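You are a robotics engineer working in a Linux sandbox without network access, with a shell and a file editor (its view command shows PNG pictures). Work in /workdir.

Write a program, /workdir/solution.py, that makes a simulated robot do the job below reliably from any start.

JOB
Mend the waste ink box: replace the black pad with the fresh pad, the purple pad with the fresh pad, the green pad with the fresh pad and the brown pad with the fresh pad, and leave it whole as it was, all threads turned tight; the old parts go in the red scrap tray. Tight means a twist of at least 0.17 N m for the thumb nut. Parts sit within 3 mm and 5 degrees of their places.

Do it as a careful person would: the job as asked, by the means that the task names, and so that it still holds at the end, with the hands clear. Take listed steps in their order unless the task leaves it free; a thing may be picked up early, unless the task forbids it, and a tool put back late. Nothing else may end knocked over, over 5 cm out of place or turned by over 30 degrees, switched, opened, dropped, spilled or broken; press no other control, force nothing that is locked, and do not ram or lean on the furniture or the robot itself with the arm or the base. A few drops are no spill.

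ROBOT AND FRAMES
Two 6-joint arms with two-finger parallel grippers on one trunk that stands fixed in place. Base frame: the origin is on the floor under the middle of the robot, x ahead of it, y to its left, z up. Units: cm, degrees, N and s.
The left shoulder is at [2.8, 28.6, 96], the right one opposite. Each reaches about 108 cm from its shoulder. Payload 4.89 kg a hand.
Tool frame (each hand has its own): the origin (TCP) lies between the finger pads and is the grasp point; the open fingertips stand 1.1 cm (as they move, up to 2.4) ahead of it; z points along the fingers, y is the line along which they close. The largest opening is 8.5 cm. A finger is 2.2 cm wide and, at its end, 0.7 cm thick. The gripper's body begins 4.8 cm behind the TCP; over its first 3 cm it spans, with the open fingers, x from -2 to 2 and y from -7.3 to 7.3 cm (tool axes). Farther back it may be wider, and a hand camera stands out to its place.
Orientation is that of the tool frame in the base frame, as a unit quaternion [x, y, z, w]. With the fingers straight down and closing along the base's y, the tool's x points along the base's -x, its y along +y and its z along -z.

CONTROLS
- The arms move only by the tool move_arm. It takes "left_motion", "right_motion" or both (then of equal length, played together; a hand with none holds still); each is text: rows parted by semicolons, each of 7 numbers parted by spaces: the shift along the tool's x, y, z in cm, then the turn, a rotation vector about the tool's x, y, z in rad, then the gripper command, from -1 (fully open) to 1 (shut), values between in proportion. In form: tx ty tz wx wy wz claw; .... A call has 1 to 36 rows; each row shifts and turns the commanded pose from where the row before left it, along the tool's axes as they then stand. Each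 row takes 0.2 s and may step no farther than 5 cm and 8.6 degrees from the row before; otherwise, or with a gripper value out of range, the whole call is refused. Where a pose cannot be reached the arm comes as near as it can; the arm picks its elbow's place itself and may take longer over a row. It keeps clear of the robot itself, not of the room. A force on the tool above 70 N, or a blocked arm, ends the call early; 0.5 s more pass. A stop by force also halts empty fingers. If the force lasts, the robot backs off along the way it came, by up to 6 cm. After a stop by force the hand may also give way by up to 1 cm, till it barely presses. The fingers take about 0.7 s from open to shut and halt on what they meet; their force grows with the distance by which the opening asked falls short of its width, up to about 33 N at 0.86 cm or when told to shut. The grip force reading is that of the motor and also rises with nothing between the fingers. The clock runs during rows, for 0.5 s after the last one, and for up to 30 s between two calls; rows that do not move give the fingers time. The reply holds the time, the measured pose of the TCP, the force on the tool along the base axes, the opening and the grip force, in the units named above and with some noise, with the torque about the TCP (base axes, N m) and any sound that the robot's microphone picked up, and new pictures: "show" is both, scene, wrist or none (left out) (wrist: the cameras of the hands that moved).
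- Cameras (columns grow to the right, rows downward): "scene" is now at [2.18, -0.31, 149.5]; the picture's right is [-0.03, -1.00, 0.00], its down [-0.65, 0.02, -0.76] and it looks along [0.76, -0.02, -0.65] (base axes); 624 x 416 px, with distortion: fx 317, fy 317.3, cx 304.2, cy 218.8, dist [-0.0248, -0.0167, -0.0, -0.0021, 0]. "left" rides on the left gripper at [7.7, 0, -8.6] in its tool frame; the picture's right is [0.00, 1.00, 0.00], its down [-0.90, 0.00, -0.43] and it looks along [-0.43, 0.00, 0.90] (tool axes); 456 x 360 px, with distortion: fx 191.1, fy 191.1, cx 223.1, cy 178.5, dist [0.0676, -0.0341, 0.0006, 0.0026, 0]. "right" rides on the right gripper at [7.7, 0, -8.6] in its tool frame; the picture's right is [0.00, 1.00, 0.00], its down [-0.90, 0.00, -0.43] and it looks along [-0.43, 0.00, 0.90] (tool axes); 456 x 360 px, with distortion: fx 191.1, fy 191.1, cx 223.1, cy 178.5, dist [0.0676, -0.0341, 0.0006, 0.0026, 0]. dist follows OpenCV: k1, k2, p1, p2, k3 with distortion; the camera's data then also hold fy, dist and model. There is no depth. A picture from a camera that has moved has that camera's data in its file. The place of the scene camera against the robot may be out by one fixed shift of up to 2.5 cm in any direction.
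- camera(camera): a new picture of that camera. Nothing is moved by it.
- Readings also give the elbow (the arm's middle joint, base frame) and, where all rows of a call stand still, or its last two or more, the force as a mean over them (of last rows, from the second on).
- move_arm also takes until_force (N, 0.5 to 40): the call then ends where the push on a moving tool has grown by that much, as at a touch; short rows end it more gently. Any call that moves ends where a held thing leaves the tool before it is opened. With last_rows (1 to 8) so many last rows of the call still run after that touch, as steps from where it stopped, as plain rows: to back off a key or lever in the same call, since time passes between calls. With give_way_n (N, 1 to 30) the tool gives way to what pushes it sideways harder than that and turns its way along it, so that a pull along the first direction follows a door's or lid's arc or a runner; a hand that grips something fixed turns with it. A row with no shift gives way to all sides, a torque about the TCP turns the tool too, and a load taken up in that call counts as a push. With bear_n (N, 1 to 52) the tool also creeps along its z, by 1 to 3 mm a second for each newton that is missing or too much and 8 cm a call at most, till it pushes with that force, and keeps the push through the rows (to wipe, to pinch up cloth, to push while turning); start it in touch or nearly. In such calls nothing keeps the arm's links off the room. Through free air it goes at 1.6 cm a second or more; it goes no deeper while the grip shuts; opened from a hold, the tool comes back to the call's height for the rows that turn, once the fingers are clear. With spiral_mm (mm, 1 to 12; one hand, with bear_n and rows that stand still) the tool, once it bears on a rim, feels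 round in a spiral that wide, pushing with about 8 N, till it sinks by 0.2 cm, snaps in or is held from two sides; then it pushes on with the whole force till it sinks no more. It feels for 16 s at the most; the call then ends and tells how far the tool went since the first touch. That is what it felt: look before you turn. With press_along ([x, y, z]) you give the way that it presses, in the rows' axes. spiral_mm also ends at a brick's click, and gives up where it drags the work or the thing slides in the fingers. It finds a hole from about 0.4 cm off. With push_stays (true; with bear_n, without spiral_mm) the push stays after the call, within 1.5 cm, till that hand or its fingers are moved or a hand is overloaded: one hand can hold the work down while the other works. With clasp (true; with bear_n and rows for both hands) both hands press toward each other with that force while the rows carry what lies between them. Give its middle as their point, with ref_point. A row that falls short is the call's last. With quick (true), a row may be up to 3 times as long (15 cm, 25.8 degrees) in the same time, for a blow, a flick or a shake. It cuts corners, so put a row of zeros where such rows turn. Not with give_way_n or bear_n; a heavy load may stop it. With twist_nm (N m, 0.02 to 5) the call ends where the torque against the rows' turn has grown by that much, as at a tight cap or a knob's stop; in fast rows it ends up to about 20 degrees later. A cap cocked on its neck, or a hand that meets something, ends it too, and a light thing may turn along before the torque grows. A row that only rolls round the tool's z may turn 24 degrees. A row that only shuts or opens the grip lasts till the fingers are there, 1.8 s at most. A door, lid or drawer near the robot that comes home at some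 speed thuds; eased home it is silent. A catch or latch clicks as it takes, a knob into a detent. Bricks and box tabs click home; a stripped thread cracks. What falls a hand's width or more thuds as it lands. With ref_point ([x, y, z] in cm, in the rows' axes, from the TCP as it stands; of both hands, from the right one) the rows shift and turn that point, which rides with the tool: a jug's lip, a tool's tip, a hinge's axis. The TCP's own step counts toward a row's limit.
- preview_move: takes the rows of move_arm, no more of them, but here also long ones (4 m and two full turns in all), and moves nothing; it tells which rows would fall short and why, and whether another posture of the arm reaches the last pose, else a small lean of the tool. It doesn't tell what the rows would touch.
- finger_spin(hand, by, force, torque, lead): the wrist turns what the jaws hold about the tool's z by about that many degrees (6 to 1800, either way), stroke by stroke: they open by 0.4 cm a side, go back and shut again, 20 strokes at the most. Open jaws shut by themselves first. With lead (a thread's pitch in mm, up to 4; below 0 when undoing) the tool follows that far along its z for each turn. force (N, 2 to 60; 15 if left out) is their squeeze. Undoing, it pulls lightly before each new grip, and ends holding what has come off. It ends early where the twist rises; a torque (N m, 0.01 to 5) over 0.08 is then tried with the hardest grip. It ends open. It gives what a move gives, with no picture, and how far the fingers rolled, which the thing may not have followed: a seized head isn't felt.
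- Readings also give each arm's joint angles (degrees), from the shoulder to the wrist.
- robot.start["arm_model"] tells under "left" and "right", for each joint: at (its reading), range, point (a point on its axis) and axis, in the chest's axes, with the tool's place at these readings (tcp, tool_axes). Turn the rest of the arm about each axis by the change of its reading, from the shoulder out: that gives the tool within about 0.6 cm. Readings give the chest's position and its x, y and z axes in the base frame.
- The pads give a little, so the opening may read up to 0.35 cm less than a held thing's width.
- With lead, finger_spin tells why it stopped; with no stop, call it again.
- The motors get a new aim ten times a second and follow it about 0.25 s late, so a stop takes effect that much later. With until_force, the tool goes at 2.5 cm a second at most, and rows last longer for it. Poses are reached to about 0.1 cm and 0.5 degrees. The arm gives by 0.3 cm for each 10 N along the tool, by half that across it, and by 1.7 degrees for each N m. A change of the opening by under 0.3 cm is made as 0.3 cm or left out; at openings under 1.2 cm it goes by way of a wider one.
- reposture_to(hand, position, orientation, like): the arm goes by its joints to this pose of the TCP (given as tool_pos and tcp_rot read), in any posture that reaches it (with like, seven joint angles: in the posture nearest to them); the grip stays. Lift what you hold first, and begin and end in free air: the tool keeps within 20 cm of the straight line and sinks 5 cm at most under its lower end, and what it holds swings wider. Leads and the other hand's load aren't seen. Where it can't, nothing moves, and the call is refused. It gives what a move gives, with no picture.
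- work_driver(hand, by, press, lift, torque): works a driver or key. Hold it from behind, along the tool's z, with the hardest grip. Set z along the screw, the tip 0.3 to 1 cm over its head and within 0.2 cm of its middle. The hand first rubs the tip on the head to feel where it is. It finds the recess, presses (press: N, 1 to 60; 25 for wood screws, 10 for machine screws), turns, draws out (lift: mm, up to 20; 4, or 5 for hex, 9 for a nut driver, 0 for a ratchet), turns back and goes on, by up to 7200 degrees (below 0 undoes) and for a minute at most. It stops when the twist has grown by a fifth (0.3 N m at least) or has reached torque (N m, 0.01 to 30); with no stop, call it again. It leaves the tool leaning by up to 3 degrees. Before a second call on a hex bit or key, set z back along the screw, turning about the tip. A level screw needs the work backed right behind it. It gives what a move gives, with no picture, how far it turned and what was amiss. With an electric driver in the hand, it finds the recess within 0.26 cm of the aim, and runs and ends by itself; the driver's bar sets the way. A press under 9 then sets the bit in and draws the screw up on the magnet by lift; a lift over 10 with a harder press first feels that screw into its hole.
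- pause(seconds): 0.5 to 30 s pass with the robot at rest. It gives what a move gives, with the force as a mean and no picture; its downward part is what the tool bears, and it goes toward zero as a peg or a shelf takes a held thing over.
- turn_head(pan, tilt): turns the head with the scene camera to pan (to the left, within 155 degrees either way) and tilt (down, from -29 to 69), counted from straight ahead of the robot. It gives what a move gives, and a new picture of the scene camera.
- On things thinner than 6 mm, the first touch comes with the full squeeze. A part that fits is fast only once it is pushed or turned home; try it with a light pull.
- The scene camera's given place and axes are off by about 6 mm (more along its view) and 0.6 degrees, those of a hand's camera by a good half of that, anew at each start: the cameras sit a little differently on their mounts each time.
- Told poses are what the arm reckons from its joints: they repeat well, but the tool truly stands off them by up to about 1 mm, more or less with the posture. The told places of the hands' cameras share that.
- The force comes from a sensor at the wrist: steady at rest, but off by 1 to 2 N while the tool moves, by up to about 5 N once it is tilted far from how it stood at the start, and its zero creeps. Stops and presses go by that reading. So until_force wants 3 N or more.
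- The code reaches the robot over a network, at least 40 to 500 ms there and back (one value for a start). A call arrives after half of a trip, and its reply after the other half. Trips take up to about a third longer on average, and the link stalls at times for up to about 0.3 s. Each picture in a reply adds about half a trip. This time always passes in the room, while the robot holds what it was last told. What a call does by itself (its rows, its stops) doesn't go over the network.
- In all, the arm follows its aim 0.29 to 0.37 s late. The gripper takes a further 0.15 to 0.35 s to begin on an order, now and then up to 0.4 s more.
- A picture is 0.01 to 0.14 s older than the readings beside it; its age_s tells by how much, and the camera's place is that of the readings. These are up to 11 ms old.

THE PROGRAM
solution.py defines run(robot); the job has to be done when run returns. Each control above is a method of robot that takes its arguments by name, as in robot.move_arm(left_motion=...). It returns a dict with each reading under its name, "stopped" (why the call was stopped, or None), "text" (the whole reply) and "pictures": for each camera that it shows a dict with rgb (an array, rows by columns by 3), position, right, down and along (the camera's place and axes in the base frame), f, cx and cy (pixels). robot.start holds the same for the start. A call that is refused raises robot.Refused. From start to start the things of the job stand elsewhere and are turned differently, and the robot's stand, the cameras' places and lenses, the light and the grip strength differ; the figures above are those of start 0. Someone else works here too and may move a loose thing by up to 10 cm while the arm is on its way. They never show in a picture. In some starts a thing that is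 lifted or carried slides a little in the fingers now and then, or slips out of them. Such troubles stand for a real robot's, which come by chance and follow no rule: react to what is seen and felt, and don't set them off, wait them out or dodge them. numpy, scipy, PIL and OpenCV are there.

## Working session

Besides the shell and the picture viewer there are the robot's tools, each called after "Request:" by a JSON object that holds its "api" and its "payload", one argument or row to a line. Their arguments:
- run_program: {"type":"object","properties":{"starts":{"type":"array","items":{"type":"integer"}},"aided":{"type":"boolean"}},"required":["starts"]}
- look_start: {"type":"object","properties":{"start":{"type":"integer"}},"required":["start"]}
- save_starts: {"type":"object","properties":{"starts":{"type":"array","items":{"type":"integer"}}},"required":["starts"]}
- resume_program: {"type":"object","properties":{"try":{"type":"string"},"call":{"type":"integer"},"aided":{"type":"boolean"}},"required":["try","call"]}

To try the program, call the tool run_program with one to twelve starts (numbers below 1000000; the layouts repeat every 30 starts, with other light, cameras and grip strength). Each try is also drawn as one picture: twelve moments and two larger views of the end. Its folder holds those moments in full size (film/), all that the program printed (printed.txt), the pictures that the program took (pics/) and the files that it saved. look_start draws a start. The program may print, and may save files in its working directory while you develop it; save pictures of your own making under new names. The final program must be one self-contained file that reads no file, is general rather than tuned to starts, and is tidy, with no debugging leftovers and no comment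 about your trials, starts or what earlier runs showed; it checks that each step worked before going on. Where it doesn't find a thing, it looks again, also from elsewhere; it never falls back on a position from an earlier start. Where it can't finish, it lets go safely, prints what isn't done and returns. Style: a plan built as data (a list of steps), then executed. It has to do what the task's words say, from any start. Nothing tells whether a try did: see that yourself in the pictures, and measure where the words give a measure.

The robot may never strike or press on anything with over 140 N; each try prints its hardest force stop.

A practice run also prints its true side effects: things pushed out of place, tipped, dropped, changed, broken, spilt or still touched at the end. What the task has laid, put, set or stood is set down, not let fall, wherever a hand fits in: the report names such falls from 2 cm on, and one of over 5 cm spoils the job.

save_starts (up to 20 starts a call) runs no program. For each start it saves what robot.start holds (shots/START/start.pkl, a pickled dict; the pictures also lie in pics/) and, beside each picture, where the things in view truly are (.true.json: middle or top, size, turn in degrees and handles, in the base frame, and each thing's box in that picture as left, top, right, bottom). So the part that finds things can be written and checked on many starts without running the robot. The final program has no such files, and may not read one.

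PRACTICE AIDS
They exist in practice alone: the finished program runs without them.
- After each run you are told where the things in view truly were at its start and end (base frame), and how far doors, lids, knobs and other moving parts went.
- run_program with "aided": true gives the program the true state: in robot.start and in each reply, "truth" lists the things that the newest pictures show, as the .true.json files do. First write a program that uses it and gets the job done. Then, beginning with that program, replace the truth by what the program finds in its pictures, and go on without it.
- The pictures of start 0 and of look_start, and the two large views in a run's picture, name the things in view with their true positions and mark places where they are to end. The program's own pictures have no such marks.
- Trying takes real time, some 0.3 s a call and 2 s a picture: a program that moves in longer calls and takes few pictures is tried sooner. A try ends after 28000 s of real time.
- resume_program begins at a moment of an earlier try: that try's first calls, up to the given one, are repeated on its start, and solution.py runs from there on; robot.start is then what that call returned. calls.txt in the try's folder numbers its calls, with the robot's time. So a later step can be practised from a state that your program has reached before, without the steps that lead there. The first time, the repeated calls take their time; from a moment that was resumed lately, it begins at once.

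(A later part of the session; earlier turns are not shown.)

Request:
{"api": "run_program", "payload": {
  "starts": [83,95,96,97,98,99,100,101,102,103,104,105],
  "aided": false
}}

```text
start 83: the program ran to its end; ended at 780 s after 337 calls; force stops 0; side effects: none; picture: runs/027_start83/film.png
truly, at the start (base frame, cm): fresh pad middle [91.7, 29.2, 76.5], turned -129.0 degrees; fresh pad middle [78.8, 10.3, 76.5], turned -179.0 degrees; fresh pad middle [85.0, 22.7, 76.5], turned -69.0 degrees; fresh pad middle [83.5, 17.0, 76.5], turned 56.0 degrees; box cover middle [86.7, 2.0, 78.2], turned -90.0 degrees; thumb nut middle [86.7, 2.0, 80.0], turned -90.0 degrees; red scrap tray top [83.2, -19.0, 75.0], turned -90.0 degrees; scrap tray middle [83.2, -19.0, 76.0], turned -90.0 degrees; grey job board middle [83.2, 2.0, 74.7], turned -90.0 degrees; waste ink box middle [86.7, 2.0, 77.6], turned -90.0 degrees
truly, at the end (base frame, cm): box cover middle [86.6, 1.9, 78.2], turned -90.0 degrees; thumb nut middle [86.7, 1.9, 80.0], turned -156.0 degrees; black pad middle [77.0, -17.7, 76.9], turned 1.0 degrees; purple pad middle [80.4, -17.1, 76.9], turned 0.0 degrees; green pad middle [84.6, -20.8, 76.9], turned -180.0 degrees; brown pad middle [89.8, -17.8, 76.9], turned -180.0 degrees; red scrap tray top [83.2, -19.0, 75.0], turned -90.0 degrees
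truly, parts that move: control panel turns from 0 (shut) to 72 (open) degrees: 57 at the start, 57 to 57 on the way, 57 at the end; start key slides from 0 (shut) to 1 (open) mm: -0 at the start, -0 to -0 on the way, -0 at the end; stop key slides from 0 (shut) to 1 (open) mm: -0 at the start, -0 to -0 on the way, -0 at the end; feed key slides from 0 (shut) to 1 (open) mm: -0 at the start, -0 to -0 on the way, -0 at the end; ink key slides from 0 (shut) to 1 (open) mm: -0 at the start, -0 to -0 on the way, -0 at the end; menu key slides from 0 (shut) to 1 (open) mm: -0 at the start, -0 to -0 on the way, -0 at the end; clean key slides from 0 (shut) to 1 (open) mm: -0 at the start, -0 to -0 on the way, -0 at the end; output tray slides from 0 (shut) to 160 (open) mm: 160 at the start, 160 to 160 on the way, 160 at the end
The box is mended.

start 95: the program ran to its end; ended at 744 s after 323 calls; force stops 0; side effects: none; picture: runs/027_start95/film.png
truly, at the start (base frame, cm): fresh pad middle [88.9, 14.5, 76.5], turned 140.0 degrees; fresh pad middle [73.6, 7.8, 76.5], turned 164.0 degrees; fresh pad middle [75.0, -3.7, 76.5], turned -119.0 degrees; fresh pad middle [82.6, 16.2, 76.5], turned -168.0 degrees; box cover middle [86.7, -3.0, 78.2], turned -90.0 degrees; thumb nut middle [86.7, -3.0, 80.0], turned -90.0 degrees; red scrap tray top [83.2, -24.0, 75.0], turned -90.0 degrees; scrap tray middle [83.2, -24.0, 76.0], turned -90.0 degrees; funnel middle [102.5, -26.5, 76.9], turned -70.0 degrees; grey job board middle [83.2, -3.0, 74.7], turned -90.0 degrees; waste ink beaker middle [102.0, -46.5, 77.8], turned -90.0 degrees; waste ink box middle [86.7, -3.0, 77.6], turned -90.0 degrees
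truly, at the end (base frame, cm): box cover middle [86.7, -2.9, 78.2], turned -90.0 degrees; thumb nut middle [86.7, -3.0, 80.0], turned -160.0 degrees; black pad middle [77.2, -22.8, 76.9], turned 179.0 degrees; purple pad middle [84.3, -19.8, 76.9], turned -90.0 degrees; green pad middle [89.0, -22.7, 76.9], turned 180.0 degrees; brown pad middle [80.8, -27.7, 76.9], turned -90.0 degrees; red scrap tray top [83.2, -24.0, 75.0], turned -90.0 degrees
truly, parts that move: control panel turns from 0 (shut) to 72 (open) degrees: 57 at the start, 57 to 57 on the way, 57 at the end; output tray slides from 0 (shut) to 160 (open) mm: 160 at the start, 160 to 160 on the way, 160 at the end; stop key slides from 0 (shut) to 1 (open) mm: -0 at the start, -0 to -0 on the way, -0 at the end; menu key slides from 0 (shut) to 1 (open) mm: -0 at the start, -0 to -0 on the way, -0 at the end
The box is mended.

start 96: the program ran to its end; ended at 715 s after 322 calls; force stops 0; side effects: none; picture: runs/027_start96/film.png
truly, at the start (base frame, cm): fresh pad middle [75.3, 8.5, 76.5], turned -121.0 degrees; fresh pad middle [74.2, -2.3, 76.5], turned -123.0 degrees; fresh pad middle [85.7, 9.7, 76.5], turned 15.0 degrees; fresh pad middle [85.0, 17.7, 76.5], turned -15.0 degrees; box cover middle [86.7, -3.0, 78.2], turned -90.0 degrees; thumb nut middle [86.7, -3.0, 80.0], turned -90.0 degrees; red scrap tray top [83.2, -24.0, 75.0], turned -90.0 degrees; scrap tray middle [83.2, -24.0, 76.0], turned -90.0 degrees; spray bottle trigger middle [100.5, 63.6, 96.5], turned to -0.0 degrees (shut 0.0, open 20.0); spray bottle middle [100.5, 60.0, 87.5], turned -90.0 degrees
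truly, at the end (base frame, cm): fresh pad middle [86.6, 2.4, 76.9], turned -90.0 degrees; fresh pad middle [86.6, -0.8, 76.9], turned -90.0 degrees; fresh pad middle [86.6, -5.3, 76.9], turned 90.0 degrees; fresh pad middle [86.6, -8.2, 76.9], turned -90.0 degrees; box cover middle [86.6, -2.9, 78.2], turned -90.0 degrees; thumb nut middle [86.6, -3.0, 80.0], turned -177.0 degrees; black pad middle [76.9, -22.6, 76.9], turned 180.0 degrees; purple pad middle [80.5, -22.7, 76.9], turned -180.0 degrees; green pad middle [84.0, -22.7, 76.9], turned 180.0 degrees; brown pad middle [87.4, -22.8, 76.9], turned 180.0 degrees; red scrap tray top [83.2, -24.0, 75.0], turned -90.0 degrees
truly, parts that move: spray bottle trigger turns from 0 (shut) to 20 (open) degrees: -0 at the start, -0 to -0 on the way, -0 at the end; control panel turns from 0 (shut) to 72 (open) degrees: 57 at the start, 57 to 57 on the way, 57 at the end; output tray slides from 0 (shut) to 160 (open) mm: 160 at the start, 160 to 160 on the way, 160 at the end
The box is mended.

start 97: the program ran to its end; ended at 748 s after 335 calls; force stops 0; side effects: none; picture: runs/027_start97/film.png
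truly, at the start (base frame, cm): fresh pad middle [69.5, 0.8, 76.5], turned -154.0 degrees; fresh pad middle [81.1, 28.7, 76.5], turned -87.0 degrees; fresh pad middle [65.3, 13.6, 76.5], turned 74.0 degrees; fresh pad middle [66.3, 24.3, 76.5], turned -107.0 degrees; box cover middle [76.7, 2.0, 78.2], turned -90.0 degrees; thumb nut middle [76.7, 2.0, 80.0], turned -90.0 degrees; red scrap tray top [73.2, -19.0, 75.0], turned -90.0 degrees; scrap tray middle [73.2, -19.0, 76.0], turned -90.0 degrees; grey job board middle [73.2, 2.0, 74.7], turned -90.0 degrees; waste ink box middle [76.7, 2.0, 77.6], turned -90.0 degrees; waste ink box leaflet middle [91.5, 2.8, 87.2], turned -90.0 degrees
truly, at the end (base frame, cm): box cover middle [76.7, 1.9, 78.2], turned -90.0 degrees; thumb nut middle [76.7, 2.0, 80.0], turned -153.0 degrees; black pad middle [70.5, -14.9, 76.9], turned -90.0 degrees; purple pad middle [69.8, -18.5, 76.9], turned -90.0 degrees; green pad middle [75.5, -17.7, 76.9], turned 0.0 degrees; brown pad middle [69.9, -23.3, 76.9], turned -90.0 degrees; red scrap tray top [73.2, -19.0, 75.0], turned -90.0 degrees; scrap tray middle [73.2, -19.0, 76.0], turned -90.0 degrees
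truly, parts that move: stop key slides from 0 (shut) to 1 (open) mm: -0 at the start, -0 to -0 on the way, -0 at the end; control panel turns from 0 (shut) to 72 (open) degrees: 57 at the start, 57 to 57 on the way, 57 at the end; output tray slides from 0 (shut) to 160 (open) mm: 160 at the start, 160 to 160 on the way, 160 at the end; scan key slides from 0 (shut) to 1 (open) mm: -0 at the start, -0 to -0 on the way, -0 at the end
While trying to take the thumb nut off: the thumb nut slipped out of the fingers
While trying to put the cover on: the cover slipped out of the fingers
The box is mended.

start 98: the program ran to its end; ended at 864 s after 377 calls; force stops 0; side effects: none; picture: runs/027_start98/film.png
truly, at the start (base frame, cm): fresh pad middle [83.0, 24.6, 76.5], turned -138.0 degrees; fresh pad middle [82.1, 11.2, 76.5], turned 67.0 degrees; fresh pad middle [74.7, 21.6, 76.5], turned 47.0 degrees; fresh pad middle [82.6, 16.8, 76.5], turned -81.0 degrees; box cover middle [81.7, -3.0, 78.2], turned -90.0 degrees; thumb nut middle [81.7, -3.0, 80.0], turned -90.0 degrees; red scrap tray top [78.2, -24.0, 75.0], turned -90.0 degrees; scrap tray middle [78.2, -24.0, 76.0], turned -90.0 degrees; grey job board middle [78.2, -3.0, 74.7], turned -90.0 degrees; waste ink box middle [81.7, -3.0, 77.6], turned -90.0 degrees
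truly, at the end (base frame, cm): fresh pad middle [81.7, -5.2, 76.9], turned 90.0 degrees; fresh pad middle [81.6, -0.8, 76.9], turned 90.0 degrees; fresh pad middle [81.7, 2.4, 76.9], turned 90.0 degrees; fresh pad middle [81.7, -8.3, 76.9], turned -90.0 degrees; box cover middle [81.6, -2.9, 78.2], turned -90.0 degrees; thumb nut middle [81.7, -2.9, 80.0], turned -162.0 degrees; black pad middle [75.5, -19.9, 76.9], turned -90.0 degrees; purple pad middle [80.4, -22.6, 76.9], turned 180.0 degrees; green pad middle [84.6, -22.6, 76.9], turned 180.0 degrees; brown pad middle [71.9, -26.0, 76.9], turned 180.0 degrees; red scrap tray top [78.2, -24.0, 75.0], turned -90.0 degrees; scrap tray middle [78.2, -24.0, 76.0], turned -90.0 degrees
truly, parts that move: start key slides from 0 (shut) to 1 (open) mm: -0 at the start, -0 to -0 on the way, -0 at the end; stop key slides from 0 (shut) to 1 (open) mm: -0 at the start, -0 to -0 on the way, -0 at the end; control panel turns from 0 (shut) to 72 (open) degrees: 57 at the start, 57 to 57 on the way, 57 at the end; output tray slides from 0 (shut) to 160 (open) mm: 160 at the start, 160 to 160 on the way, 160 at the end; feed key slides from 0 (shut) to 1 (open) mm: -0 at the start, -0 to -0 on the way, -0 at the end; ink key slides from 0 (shut) to 1 (open) mm: -0 at the start, -0 to -0 on the way, -0 at the end; menu key slides from 0 (shut) to 1 (open) mm: -0 at the start, -0 to -0 on the way, -0 at the end; back key slides from 0 (shut) to 1 (open) mm: -0 at the start, -0 to -0 on the way, -0 at the end
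The box is mended.

start 99: the program ran to its end; ended at 740 s after 325 calls; force stops 0; side effects: none; picture: runs/027_start99/film.png
truly, at the start (base frame, cm): fresh pad middle [77.1, 1.9, 76.5], turned 76.0 degrees; fresh pad middle [90.5, 29.9, 76.5], turned 74.0 degrees; fresh pad middle [81.7, 20.2, 76.5], turned -166.0 degrees; fresh pad middle [89.3, 16.3, 76.5], turned -40.0 degrees; box cover middle [86.7, 2.0, 78.2], turned -90.0 degrees; thumb nut middle [86.7, 2.0, 80.0], turned -90.0 degrees; red scrap tray top [83.2, -19.0, 75.0], turned -90.0 degrees; scrap tray middle [83.2, -19.0, 76.0], turned -90.0 degrees; grey job board middle [83.2, 2.0, 74.7], turned -90.0 degrees
truly, at the end (base frame, cm): box cover middle [86.8, 2.0, 78.2], turned -91.0 degrees; thumb nut middle [86.7, 2.0, 80.0], turned -156.0 degrees; black pad middle [77.1, -17.6, 76.9], turned 0.0 degrees; purple pad middle [80.6, -17.1, 76.9], turned 0.0 degrees; green pad middle [89.7, -17.6, 76.9], turned -180.0 degrees; brown pad middle [86.3, -17.6, 76.9], turned -180.0 degrees; red scrap tray top [83.2, -19.0, 75.0], turned -90.0 degrees
truly, parts that move: control panel turns from 0 (shut) to 72 (open) degrees: 57 at the start, 57 to 57 on the way, 57 at the end; start key slides from 0 (shut) to 1 (open) mm: -0 at the start, -0 to -0 on the way, -0 at the end; stop key slides from 0 (shut) to 1 (open) mm: -0 at the start, -0 to -0 on the way, -0 at the end; feed key slides from 0 (shut) to 1 (open) mm: -0 at the start, -0 to -0 on the way, -0 at the end; ink key slides from 0 (shut) to 1 (open) mm: -0 at the start, -0 to -0 on the way, -0 at the end; menu key slides from 0 (shut) to 1 (open) mm: -0 at the start, -0 to -0 on the way, -0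 at the end; back key slides from 0 (shut) to 1 (open) mm: -0 at the start, -0 to -0 on the way, -0 at the end; output tray slides from 0 (shut) to 160 (open) mm: 160 at the start, 160 to 160 on the way, 160 at the end
The box is mended.

start 100: the program ran to its end; ended at 654 s after 314 calls; force stops 0; side effects: none; picture: runs/027_start100/film.png
truly, at the start (base frame, cm): fresh pad middle [87.7, 9.0, 76.5], turned 20.0 degrees; fresh pad middle [73.7, -6.7, 76.5], turned 26.0 degrees; fresh pad middle [74.1, 1.5, 76.5], turned -142.0 degrees; fresh pad middle [74.4, 15.6, 76.5], turned 6.0 degrees; box cover middle [86.7, -8.0, 78.2], turned -90.0 degrees; thumb nut middle [86.7, -8.0, 80.0], turned -90.0 degrees; red scrap tray top [83.2, -29.0, 75.0], turned -90.0 degrees; scrap tray middle [83.2, -29.0, 76.0], turned -90.0 degrees
truly, at the end (base frame, cm): fresh pad middle [86.7, -2.7, 76.9], turned 90.0 degrees; box cover middle [86.7, -8.0, 78.2], turned -90.0 degrees; thumb nut middle [86.7, -8.0, 80.0], turned 165.0 degrees; black pad middle [77.3, -27.8, 76.9], turned 180.0 degrees; purple pad middle [80.7, -27.9, 76.9], turned 180.0 degrees; green pad middle [84.3, -27.9, 76.9], turned -180.0 degrees; brown pad middle [90.0, -27.9, 76.9], turned 180.0 degrees; red scrap tray top [83.2, -29.0, 75.0], turned -90.0 degrees
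truly, parts that move: control panel turns from 0 (shut) to 72 (open) degrees: 57 at the start, 57 to 57 on the way, 57 at the end; output tray slides from 0 (shut) to 160 (open) mm: 160 at the start, 160 to 160 on the way, 160 at the end
The box is mended.

start 101: the program ran to its end; ended at 376 s after 131 calls; force stops 0; side effects: wb base was pushed out of place; picture: runs/027_start101/film.png
truly, at the start (base frame, cm): fresh pad middle [70.4, -5.8, 76.5], turned -61.0 degrees; fresh pad middle [77.3, 20.9, 76.5], turned 16.0 degrees; fresh pad middle [68.5, 20.5, 76.5], turned -151.0 degrees; fresh pad middle [86.4, 23.2, 76.5], turned -87.0 degrees; box cover middle [81.7, -3.0, 78.2], turned -90.0 degrees; thumb nut middle [81.7, -3.0, 80.0], turned -90.0 degrees; red scrap tray top [78.2, -24.0, 75.0], turned -90.0 degrees; scrap tray middle [78.2, -24.0, 76.0], turned -90.0 degrees; grey job board middle [78.2, -3.0, 74.7], turned -90.0 degrees; waste ink box middle [81.7, -3.0, 77.6], turned -90.0 degrees
truly, at the end (base frame, cm): fresh pad middle [67.4, 3.1, 76.2], turned 0.0 degrees; fresh pad middle [77.3, 20.9, 76.5], turned 16.0 degrees; fresh pad middle [68.5, 20.5, 76.5], turned -151.0 degrees; fresh pad middle [86.4, 23.2, 76.5], turned -87.0 degrees; box cover middle [71.3, -1.4, 78.6], turned -131.0 degrees; thumb nut middle [71.3, -1.5, 80.5], turned -13.0 degrees; red scrap tray top [79.3, -26.1, 75.0], turned -90.0 degrees; scrap tray middle [79.3, -26.1, 76.0], turned -90.0 degrees
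truly, parts that move: start key slides from 0 (shut) to 1 (open) mm: -0 at the start, -0 to -0 on the way, -0 at the end; feed key slides from 0 (shut) to 1 (open) mm: -0 at the start, -0 to -0 on the way, -0 at the end; stop key slides from 0 (shut) to 1 (open) mm: -0 at the start, -0 to -0 on the way, -0 at the end; control panel turns from 0 (shut) to 72 (open) degrees: 57 at the start, 57 to 57 on the way, 57 at the end; output tray slides from 0 (shut) to 160 (open) mm: 160 at the start, 160 to 160 on the way, 160 at the end; ink key slides from 0 (shut) to 1 (open) mm: -0 at the start, -0 to -0 on the way, -0 at the end; menu key slides from 0 (shut) to 1 (open) mm: -0 at the start, -0 to -0 on the way, -0 at the end; back key slides from 0 (shut) to 1 (open) mm: -0 at the start, -0 to -0 on the way, -0 at the end
While trying to take the thumb nut off: the thumb nut can't be set down in its place
While trying to take the thumb nut off: the right hand was held up on its way
While trying to take the thumb nut off: the thumb nut slipped out of the fingers
While trying to take the thumb nut off: the thumb nut can't be set down in its place
While trying to take the thumb nut off: the thumb nut can't be set down in its place
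While trying to take the thumb nut off: the thumb nut slipped out of the fingers
Not done: take the thumb nut off; take the cover off; tell the old pads apart; put the black pad in the scrap tray; fit a fresh pad in place of the black one; put the purple pad in the scrap tray; fit a fresh pad in place of the purple one; put the green pad in the scrap tray; fit a fresh pad in place of the green one; put the brown pad in the scrap tray; fit a fresh pad in place of the brown one; put the cover on; screw the thumb nut on tight; see that the old pads lie in the tray.

start 102: the program ran to its end; ended at 682 s after 317 calls; force stops 0; side effects: none; picture: runs/027_start102/film.png
truly, at the start (base frame, cm): fresh pad middle [68.8, 18.8, 76.5], turned 98.0 degrees; fresh pad middle [80.4, 26.0, 76.5], turned -163.0 degrees; fresh pad middle [76.4, 34.1, 76.5], turned 18.0 degrees; fresh pad middle [67.1, 28.2, 76.5], turned 87.0 degrees; box cover middle [76.7, 7.0, 78.2], turned -90.0 degrees; thumb nut middle [76.7, 7.0, 80.0], turned -90.0 degrees; red scrap tray top [73.2, -14.0, 75.0], turned -90.0 degrees; scrap tray middle [73.2, -14.0, 76.0], turned -90.0 degrees; spray bottle trigger middle [90.5, 73.6, 96.5], turned to -0.0 degrees (shut 0.0, open 20.0); spray bottle middle [90.5, 70.0, 87.5], turned -90.0 degrees; funnel middle [92.5, -16.5, 76.9], turned -70.0 degrees; grey job board middle [73.2, 7.0, 74.7], turned -90.0 degrees; waste ink box middle [76.7, 7.0, 77.6], turned -90.0 degrees; waste ink beaker middle [92.0, -36.5, 77.8], turned -90.0 degrees; waste ink box leaflet middle [91.5, 7.8, 87.2], turned -90.0 degrees; control panel middle [107.8, 40.5, 86.1], turned to 57.0 degrees (shut 0.0, open 72.0)
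truly, at the end (base frame, cm): box cover middle [76.7, 7.0, 78.2], turned -90.0 degrees; thumb nut middle [76.7, 7.0, 80.0], turned -154.0 degrees; black pad middle [70.7, -10.1, 76.9], turned -90.0 degrees; purple pad middle [75.6, -12.8, 76.9], turned 0.0 degrees; green pad middle [71.4, -17.6, 76.9], turned -90.0 degrees; brown pad middle [79.0, -12.7, 76.9], turned 0.0 degrees; red scrap tray top [73.2, -14.0, 75.0], turned -90.0 degrees
truly, parts that move: spray bottle trigger turns from 0 (shut) to 20 (open) degrees: -0 at the start, -0 to -0 on the way, -0 at the end; control panel turns from 0 (shut) to 72 (open) degrees: 57 at the start, 57 to 57 on the way, 57 at the end; output tray slides from 0 (shut) to 160 (open) mm: 160 at the start, 160 to 160 on the way, 160 at the end
The box is mended.

start 103: the program ran to its end; ended at 728 s after 338 calls; force stops 0; side effects: none; picture: runs/027_start103/film.png
truly, at the start (base frame, cm): fresh pad middle [82.2, 7.9, 76.5], turned -162.0 degrees; fresh pad middle [87.4, 15.8, 76.5], turned 86.0 degrees; fresh pad middle [72.8, 17.1, 76.5], turned -8.0 degrees; fresh pad middle [79.3, -5.0, 76.5], turned -1.0 degrees; box cover middle [86.7, -8.0, 78.2], turned -90.0 degrees; thumb nut middle [86.7, -8.0, 80.0], turned -90.0 degrees; red scrap tray top [83.2, -29.0, 75.0], turned -90.0 degrees; scrap tray middle [83.2, -29.0, 76.0], turned -90.0 degrees; grey job board middle [83.2, -8.0, 74.7], turned -90.0 degrees; waste ink box middle [86.7, -8.0, 77.6], turned -90.0 degrees; funnel middle [102.5, -31.5, 76.9], turned -70.0 degrees
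truly, at the end (base frame, cm): fresh pad middle [86.7, -2.8, 76.9], turned -90.0 degrees; fresh pad middle [86.7, -13.4, 76.9], turned 90.0 degrees; fresh pad middle [86.7, -10.3, 76.9], turned 90.0 degrees; fresh pad middle [86.7, -6.0, 76.9], turned 90.0 degrees; box cover middle [86.6, -8.1, 78.2], turned -90.0 degrees; thumb nut middle [86.7, -8.1, 80.0], turned 174.0 degrees; black pad middle [77.1, -27.9, 76.9], turned 180.0 degrees; purple pad middle [80.7, -27.9, 76.9], turned 180.0 degrees; green pad middle [89.9, -28.0, 76.9], turned 180.0 degrees; brown pad middle [86.2, -27.9, 76.9], turned 180.0 degrees; red scrap tray top [83.2, -29.0, 75.0], turned -90.0 degrees
truly, parts that move: control panel turns from 0 (shut) to 72 (open) degrees: 57 at the start, 57 to 57 on the way, 57 at the end; output tray slides from 0 (shut) to 160 (open) mm: 160 at the start, 160 to 160 on the way, 160 at the end
The box is mended.

start 104: the program ran to its end; ended at 677 s after 318 calls; force stops 0; side effects: none; picture: runs/027_start104/film.png
truly, at the start (base frame, cm): fresh pad middle [64.4, 6.9, 76.5], turned 25.0 degrees; fresh pad middle [80.6, 20.6, 76.5], turned 29.0 degrees; fresh pad middle [69.4, 32.9, 76.5], turned 171.0 degrees; fresh pad middle [68.3, 16.5, 76.5], turned -133.0 degrees; box cover middle [76.7, 7.0, 78.2], turned -90.0 degrees; thumb nut middle [76.7, 7.0, 80.0], turned -90.0 degrees; red scrap tray top [73.2, -14.0, 75.0], turned -90.0 degrees; scrap tray middle [73.2, -14.0, 76.0], turned -90.0 degrees; grey job board middle [73.2, 7.0, 74.7], turned -90.0 degrees; waste ink box middle [76.7, 7.0, 77.6], turned -90.0 degrees; funnel middle [92.5, -16.5, 76.9], turned -70.0 degrees
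truly, at the end (base frame, cm): box cover middle [76.6, 7.0, 78.2], turned -91.0 degrees; thumb nut middle [76.7, 7.0, 80.0], turned -154.0 degrees; black pad middle [70.3, -10.0, 76.9], turned -89.0 degrees; purple pad middle [75.2, -12.6, 76.9], turned 0.0 degrees; green pad middle [70.3, -18.2, 76.9], turned -89.0 degrees; brown pad middle [78.6, -12.7, 76.9], turned 0.0 degrees; red scrap tray top [73.2, -14.0, 75.0], turned -90.0 degrees
truly, parts that move: start key slides from 0 (shut) to 1 (open) mm: -0 at the start, -0 to -0 on the way, -0 at the end; feed key slides from 0 (shut) to 1 (open) mm: -0 at the start, -0 to -0 on the way, -0 at the end; ink key slides from 0 (shut) to 1 (open) mm: -0 at the start, -0 to -0 on the way, -0 at the end; stop key slides from 0 (shut) to 1 (open) mm: -0 at the start, -0 to -0 on the way, -0 at the end; control panel turns from 0 (shut) to 72 (open) degrees: 57 at the start, 57 to 57 on the way, 57 at the end; output tray slides from 0 (shut) to 160 (open) mm: 160 at the start, 160 to 160 on the way, 160 at the end
The box is mended.

start 105: the program ran to its end; ended at 685 s after 321 calls; force stops 0; side effects: none; picture: runs/027_start105/film.png
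truly, at the start (base frame, cm): fresh pad middle [73.5, 1.1, 76.5], turned 109.0 degrees; fresh pad middle [69.4, 18.3, 76.5], turned -56.0 degrees; fresh pad middle [76.3, 19.9, 76.5], turned 176.0 degrees; fresh pad middle [74.2, 6.2, 76.5], turned 89.0 degrees; box cover middle [81.7, -8.0, 78.2], turned -90.0 degrees; thumb nut middle [81.7, -8.0, 80.0], turned -90.0 degrees; red scrap tray top [78.2, -29.0, 75.0], turned -90.0 degrees; scrap tray middle [78.2, -29.0, 76.0], turned -90.0 degrees; spray bottle trigger middle [95.5, 58.6, 96.5], turned to -0.0 degrees (shut 0.0, open 20.0); spray bottle middle [95.5, 55.0, 87.5], turned -90.0 degrees
truly, at the end (base frame, cm): fresh pad middle [81.6, -5.9, 76.9], turned 89.0 degrees; fresh pad middle [81.6, -10.2, 76.9], turned -90.0 degrees; fresh pad middle [81.6, -13.4, 76.9], turned -90.0 degrees; fresh pad middle [81.7, -2.6, 76.9], turned 90.0 degrees; box cover middle [81.6, -8.1, 78.2], turned -90.0 degrees; thumb nut middle [81.6, -8.1, 80.0], turned 175.0 degrees; black pad middle [71.9, -27.8, 76.9], turned 179.0 degrees; purple pad middle [75.5, -27.8, 76.9], turned 180.0 degrees; green pad middle [78.9, -27.8, 76.9], turned 180.0 degrees; brown pad middle [82.6, -27.9, 76.9], turned 180.0 degrees; red scrap tray top [78.2, -29.0, 75.0], turned -90.0 degrees; scrap tray middle [78.2, -29.0, 76.0], turned -90.0 degrees
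truly, parts that move: spray bottle trigger turns from 0 (shut) to 20 (open) degrees: -0 at the start, -0 to -0 on the way, -0 at the end; control panel turns from 0 (shut) to 72 (open) degrees: 57 at the start, 57 to 57 on the way, 57 at the end; output tray slides from 0 (shut) to 160 (open) mm: 160 at the start, 160 to 160 on the way, 160 at the end; scan key slides from 0 (shut) to 1 (open) mm: -0 at the start, -0 to -0 on the way, -0 at the end
The box is mended.
```

View /workdir/runs/027_start101/film.png

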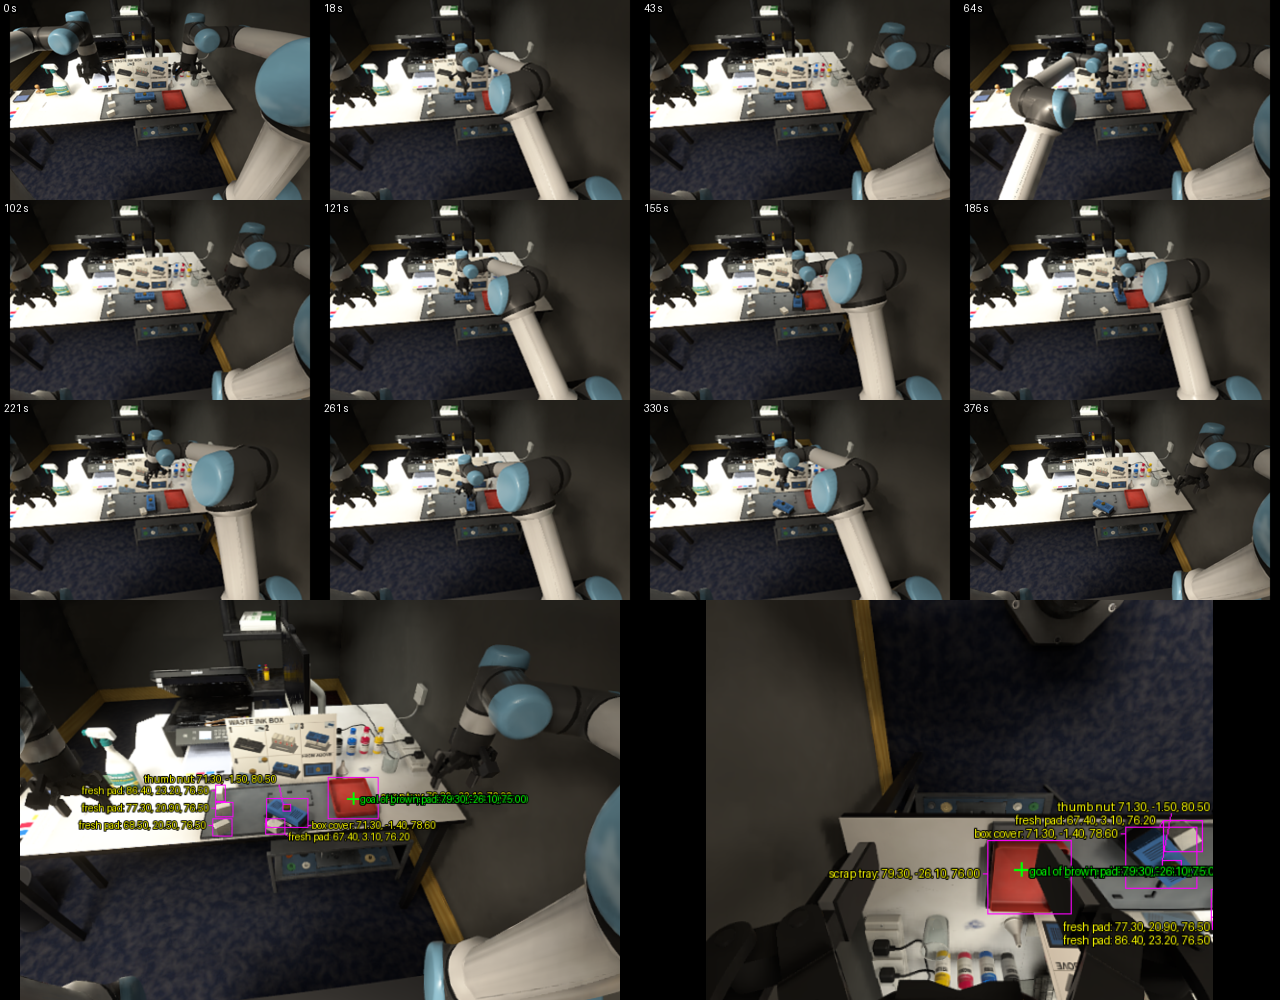

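```bash
cd /workdir && cp solution.py cand_027.py && cp -r src src_027 && ls runs/027_start101 runs/027_start101/film && cut -c1-260 runs/027_start101/calls.txt | head -70; cat runs/027_start101/printed.txt | cut -c1-200
```

```text
runs/027_start101:
calls.txt
film
film.png
pics
printed.txt
solution.py

runs/027_start101/film:
00_0s.png
01_18s.png
02_43s.png
03_64s.png
04_102s.png
05_121s.png
06_155s.png
07_185s.png
08_221s.png
09_261s.png
10_330s.png
11_376s.png
1 2.0 s move_arm
2 4.2 s move_arm
3 4.6 s camera
4 8.4 s move_arm
5 9.6 s move_arm
6 11.7 s move_arm
7 12.9 s move_arm
8 16.4 s move_arm
9 17.5 s move_arm
10 20.9 s move_arm
11 22.2 s move_arm
12 25.6 s move_arm
13 26.9 s move_arm
14 30.9 s move_arm
15 33.0 s move_arm
16 34.2 s move_arm
17 37.7 s move_arm
18 39.1 s move_arm
19 43.3 s move_arm
20 47.6 s move_arm
21 49.8 s move_arm
22 53.2 s move_arm
23 54.4 s move_arm
24 57.9 s move_arm
25 59.0 s move_arm
26 62.4 s move_arm
27 63.7 s move_arm
28 67.6 s move_arm
29 68.7 s move_arm
30 94.8 s move_arm
31 96.1 s move_arm
32 101.5 s move_arm
33 105.9 s move_arm
34 107.6 s move_arm
35 108.8 s move_arm
36 111.0 s move_arm
37 113.4 s move_arm
38 116.9 s move_arm
39 118.9 s move_arm
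40 120.5 s move_arm
41 124.0 s move_arm
42 125.2 s move_arm
43 126.8 s move_arm
44 130.2 s move_arm
45 132.3 s move_arm
46 133.8 s move_arm
47 137.3 s move_arm
48 138.4 s move_arm
49 140.6 s move_arm
50 144.1 s move_arm
51 146.3 s move_arm
52 147.4 s move_arm
53 148.8 s move_arm
54 155.1 s move_arm
55 156.3 s move_arm
56 164.2 s move_arm
57 165.4 s move_arm
58 174.3 s move_arm
59 175.8 s move_arm
60 179.4 s move_arm
61 180.7 s move_arm
62 185.0 s move_arm
63 186.4 s move_arm
64 190.8 s move_arm
65 192.6 s move_arm
66 194.6 s move_arm
67 196.9 s move_arm
68 199.0 s move_arm
69 203.0 s move_arm
70 204.2 s move_arm
While trying to take the thumb nut off: the thumb nut can't be set down in its place
While trying to take the thumb nut off: the right hand was held up on its way
While trying to take the thumb nut off: the thumb nut slipped out of the fingers
While trying to take the thumb nut off: the thumb nut can't be set down in its place
While trying to take the thumb nut off: the thumb nut can't be set down in its place
While trying to take the thumb nut off: the thumb nut slipped out of the fingers
Not done: take the thumb nut off; take the cover off; tell the old pads apart; put the black pad in the scrap tray; fit a fresh pad in place of the black one; put the purple pad in the scrap tray; fit
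```

```bash
cd /workdir && wc -l src/*.py && grep -n "def \|^class " src/h*.py src/g*.py src/i*.py | cut -c1-170
```

```text
  130 src/a_geom.py
  122 src/b_shapes.py
  231 src/c_vision.py
  260 src/d_things.py
   37 src/e_calib.py
  112 src/f_arm.py
  272 src/g_bench.py
  166 src/g_watch.py
  459 src/h_job.py
   35 src/i_plan.py
 1824 total
src/h_job.py:15:class Job:
src/h_job.py:16:    def __init__(self, robot):
src/h_job.py:27:    def park(self, arm):
src/h_job.py:36:    def go(self, arm, goal):
src/h_job.py:47:    def lower(self, arm, end, slow=0.0, beyond=0.0):
src/h_job.py:55:    def rise(self, arm):
src/h_job.py:63:    def look(self, arm):
src/h_job.py:68:    def viewpoint(self, arm, target, distance, yaw, leans):
src/h_job.py:76:    def look_at(self, target, distance, yaw=0.0, arms=None):
src/h_job.py:86:    def search(self, needed=()):
src/h_job.py:104:    def examine(self, thing, spot):
src/h_job.py:116:    def bring(self, things, goal):
src/h_job.py:130:    def pick(self, move):
src/h_job.py:153:    def back_off(self, arm, thing, reason):
src/h_job.py:159:    def put(self, move):
src/h_job.py:175:    def set_down(self, move):
src/h_job.py:192:    def free_hands(self):
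src/h_job.py:202:    def unload_in_place(self):
src/h_job.py:213:    def feel_nut(self, arm, doubt):
src/h_job.py:225:    def grip_nut(self, arm, rise, yaw, opening):
src/h_job.py:242:    def leave_nut(self, arm):
src/h_job.py:246:    def stroke_middle(self, arm):
src/h_job.py:250:    def nut_on_stud(self):
src/h_job.py:255:    def nut_is_fast(self, arm):
src/h_job.py:259:    def tighten(self, arm):
src/h_job.py:271:    def find_box(self):
src/h_job.py:292:    def box_found(self):
src/h_job.py:295:    def gauge(self, rank):
src/h_job.py:312:    def is_gauged(self, rank):
src/h_job.py:315:    def find_all(self):
src/h_job.py:318:    def all_found(self):
src/h_job.py:321:    def take_nut_off(self):
src/h_job.py:343:    def nut_off(self):
src/h_job.py:346:    def take_cover_off(self):
src/h_job.py:349:    def cover_off(self):
src/h_job.py:352:    def tell_pads_apart(self):
src/h_job.py:365:    def pads_told_apart(self):
src/h_job.py:368:    def scrap_pad(self, colour):
src/h_job.py:371:    def pad_scrapped(self, colour):
src/h_job.py:374:    def fit_pad(self, colour):
src/h_job.py:379:    def pad_fitted(self, colour):
src/h_job.py:382:    def put_cover_on(self):
src/h_job.py:385:    def cover_on(self):
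src/h_job.py:388:    def screw_nut_on(self):
src/h_job.py:415:    def nut_tight(self):
src/h_job.py:418:    def inspect_tray(self):
src/h_job.py:427:    def tray_inspected(self):
src/h_job.py:430:    def clear_hands(self):
src/h_job.py:434:    def hands_clear(self):
src/h_job.py:439:    def carry_out(self, step):
src/h_job.py:453:    def give_up(self):
src/g_bench.py:14:def grasps(thing):
src/g_bench.py:20:def grasps_along(thing, up):
src/g_bench.py:42:def above_board(tools, spans):
src/g_bench.py:48:def route(arm, goal, blocks):
src/g_bench.py:53:    def lifted(poses, level):
src/g_bench.py:56:    def along(corners, level, step):
src/g_bench.py:59:    def swept(poses):
src/g_bench.py:76:class Bench:
src/g_bench.py:79:    def __init__(self, arms):
src/g_bench.py:88:    def things(self):
src/g_bench.py:91:    def lying(self):
src/g_bench.py:94:    def blocks(self, without=None):
src/g_bench.py:98:    def screens(self, without=None):
src/g_bench.py:102:    def surface(self, spacing, without=None):
src/g_bench.py:110:    def in_tray(self, thing):
src/g_bench.py:114:    def on_board(self, thing):
src/g_bench.py:119:    def free_places(self, thing, floor, yaws, rests):
src/g_bench.py:133:    def aside(self, thing):
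src/g_bench.py:141:    def scrap(self, thing):
src/g_bench.py:151:    def stopover(self, thing, rests, toward):
src/g_bench.py:158:    def seat(pose, steepest=23.0):
src/g_bench.py:161:    def stud(self, thing):
src/g_bench.py:175:    def crowding(self, thing, tools, spans):
src/g_bench.py:185:    def moves(self, thing, goal):
src/g_bench.py:215:    def best_move(self, thing, goal):
src/g_bench.py:218:    def next_move(self, things, goal):
src/g_bench.py:236:    def preparations(self, thing, goal):
src/g_bench.py:245:    def after(self, move, thing, goal):
src/g_bench.py:253:def varied(moves, count):
src/g_bench.py:265:def cheapest(places, prices, count=900):
src/g_bench.py:270:def reach_price(arm, tools):
src/g_watch.py:10:def share_seen(view, kind, pose, blocks=()):
src/g_watch.py:15:def handicap(view, thing, poses):
src/g_watch.py:25:def best_sighting(bench, view, thing, within=np.inf):
src/g_watch.py:31:    def near(points, distance):
src/g_watch.py:35:    def tried(poses, doubt, solids, penalty=0.0):
src/g_watch.py:57:def likeliest_spot(bench, views, thing):
src/g_watch.py:71:def free_sighting(bench, views, thing, spot):
src/g_watch.py:98:def strayed(thing, pose):
src/g_watch.py:104:def recheck(bench, view, thing, exactly):
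src/g_watch.py:120:def watch_tray(bench, view):
src/g_watch.py:136:def review(bench, view, target=None):
src/g_watch.py:153:def regauge(bench, view, arm):
src/i_plan.py:28:def run(robot):
```

```bash
cd /workdir && cat spy.py; ls runs/027_start101/pics | head -60; sed -n 70,135p runs/027_start101/calls.txt | tr '\n' ';'
```

```text
import pickle, time, traceback
class Spy:
    def __init__(s, robot):
        s.robot, s.start, s.Refused, s.n = robot, robot.start, robot.Refused, 0
        s.f = open('log.pkl', 'wb'); pickle.dump(('start', {}, robot.start), s.f); s.t = 0
    def __getattr__(s, name):
        def call(**kw):
            r = getattr(s.robot, name)(**kw); s.n += 1; s.t = r.get('t', s.t)
            pickle.dump((name, kw, r), s.f); s.f.flush()
            return r
        return call
_run, _carry = run, Job.carry_out
def _carry_out(self, step):
    ok = _carry(self, step)
    if not ok or 'scrap' not in step.aim: print('%s@%d/%.0f' % (step.aim.split()[0] if ok else 'FAILED ' + step.aim, self.robot.n, self.robot.t), end=' ')
    return ok
Job.carry_out = _carry_out
def run(robot):
    try: _run(Spy(robot))
    except Exception: print(traceback.format_exc()[-1200:])
000_left.json
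000_left.png
000_right.json
000_right.png
000_scene.json
000_scene.png
003_scene.json
003_scene.png
005_right.json
005_right.png
008_right.json
008_right.png
010_right.json
010_right.png
013_right.json
013_right.png
016_right.json
016_right.png
027_left.json
027_left.png
030_left.json
030_left.png
033_left.json
033_left.png
035_left.json
035_left.png
038_left.json
038_left.png
042_left.json
042_left.png
074_right.json
074_right.png
077_right.json
077_right.png
082_right.json
082_right.png
091_right.json
091_right.png
093_right.json
093_right.png
096_right.json
096_right.png
098_right.json
098_right.png
101_right.json
101_right.png
103_right.json
103_right.png
106_right.json
106_right.png
108_right.json
108_right.png
110_right.json
110_right.png
113_right.json
113_right.png
115_right.json
115_right.png
121_right.json
121_right.png
70 204.2 s move_arm;71 208.8 s move_arm;72 211.0 s move_arm;73 216.9 s move_arm;74 218.2 s move_arm;75 221.1 s move_arm;76 222.4 s move_arm;77 227.6 s move_arm;78 228.9 s move_arm;79 234.1 s move_arm;80 235.4 s move_arm;81 240.8 s move_arm;82 242.9 s move_arm;83 245.9 s move_arm;84 247.1 s move_arm;85 250.1 s move_arm;86 251.3 s move_arm;87 259.1 s move_arm;88 261.2 s move_arm;89 262.6 s move_arm;90 264.3 s move_arm;91 266.7 s move_arm;92 271.7 s move_arm;93 272.9 s move_arm;94 274.6 s move_arm;95 276.1 s move_arm;96 277.6 s move_arm;97 278.8 s move_arm;98 280.6 s move_arm;99 281.9 s move_arm;100 284.0 s move_arm;101 285.3 s move_arm;102 287.1 s move_arm;103 288.4 s move_arm;104 290.2 s move_arm;105 291.4 s move_arm;106 293.2 s move_arm;107 294.4 s move_arm;108 297.0 s move_arm;109 300.4 s move_arm;110 302.4 s move_arm;111 304.5 s move_arm;112 305.8 s move_arm;113 310.1 s move_arm;114 312.2 s move_arm;115 321.1 s move_arm;116 322.3 s move_arm;117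 329.5 s move_arm;118 330.8 s move_arm;119 342.4 s move_arm;120 343.7 s move_arm;121 353.1 s move_arm;122 355.3 s move_arm;123 359.0 s move_arm;124 360.3 s move_arm;125 363.0 s move_arm;126 364.2 s move_arm;127 367.3 s move_arm;128 368.6 s move_arm;129 371.2 s move_arm;130 372.4 s move_arm;131 376.0 s move_arm;
```

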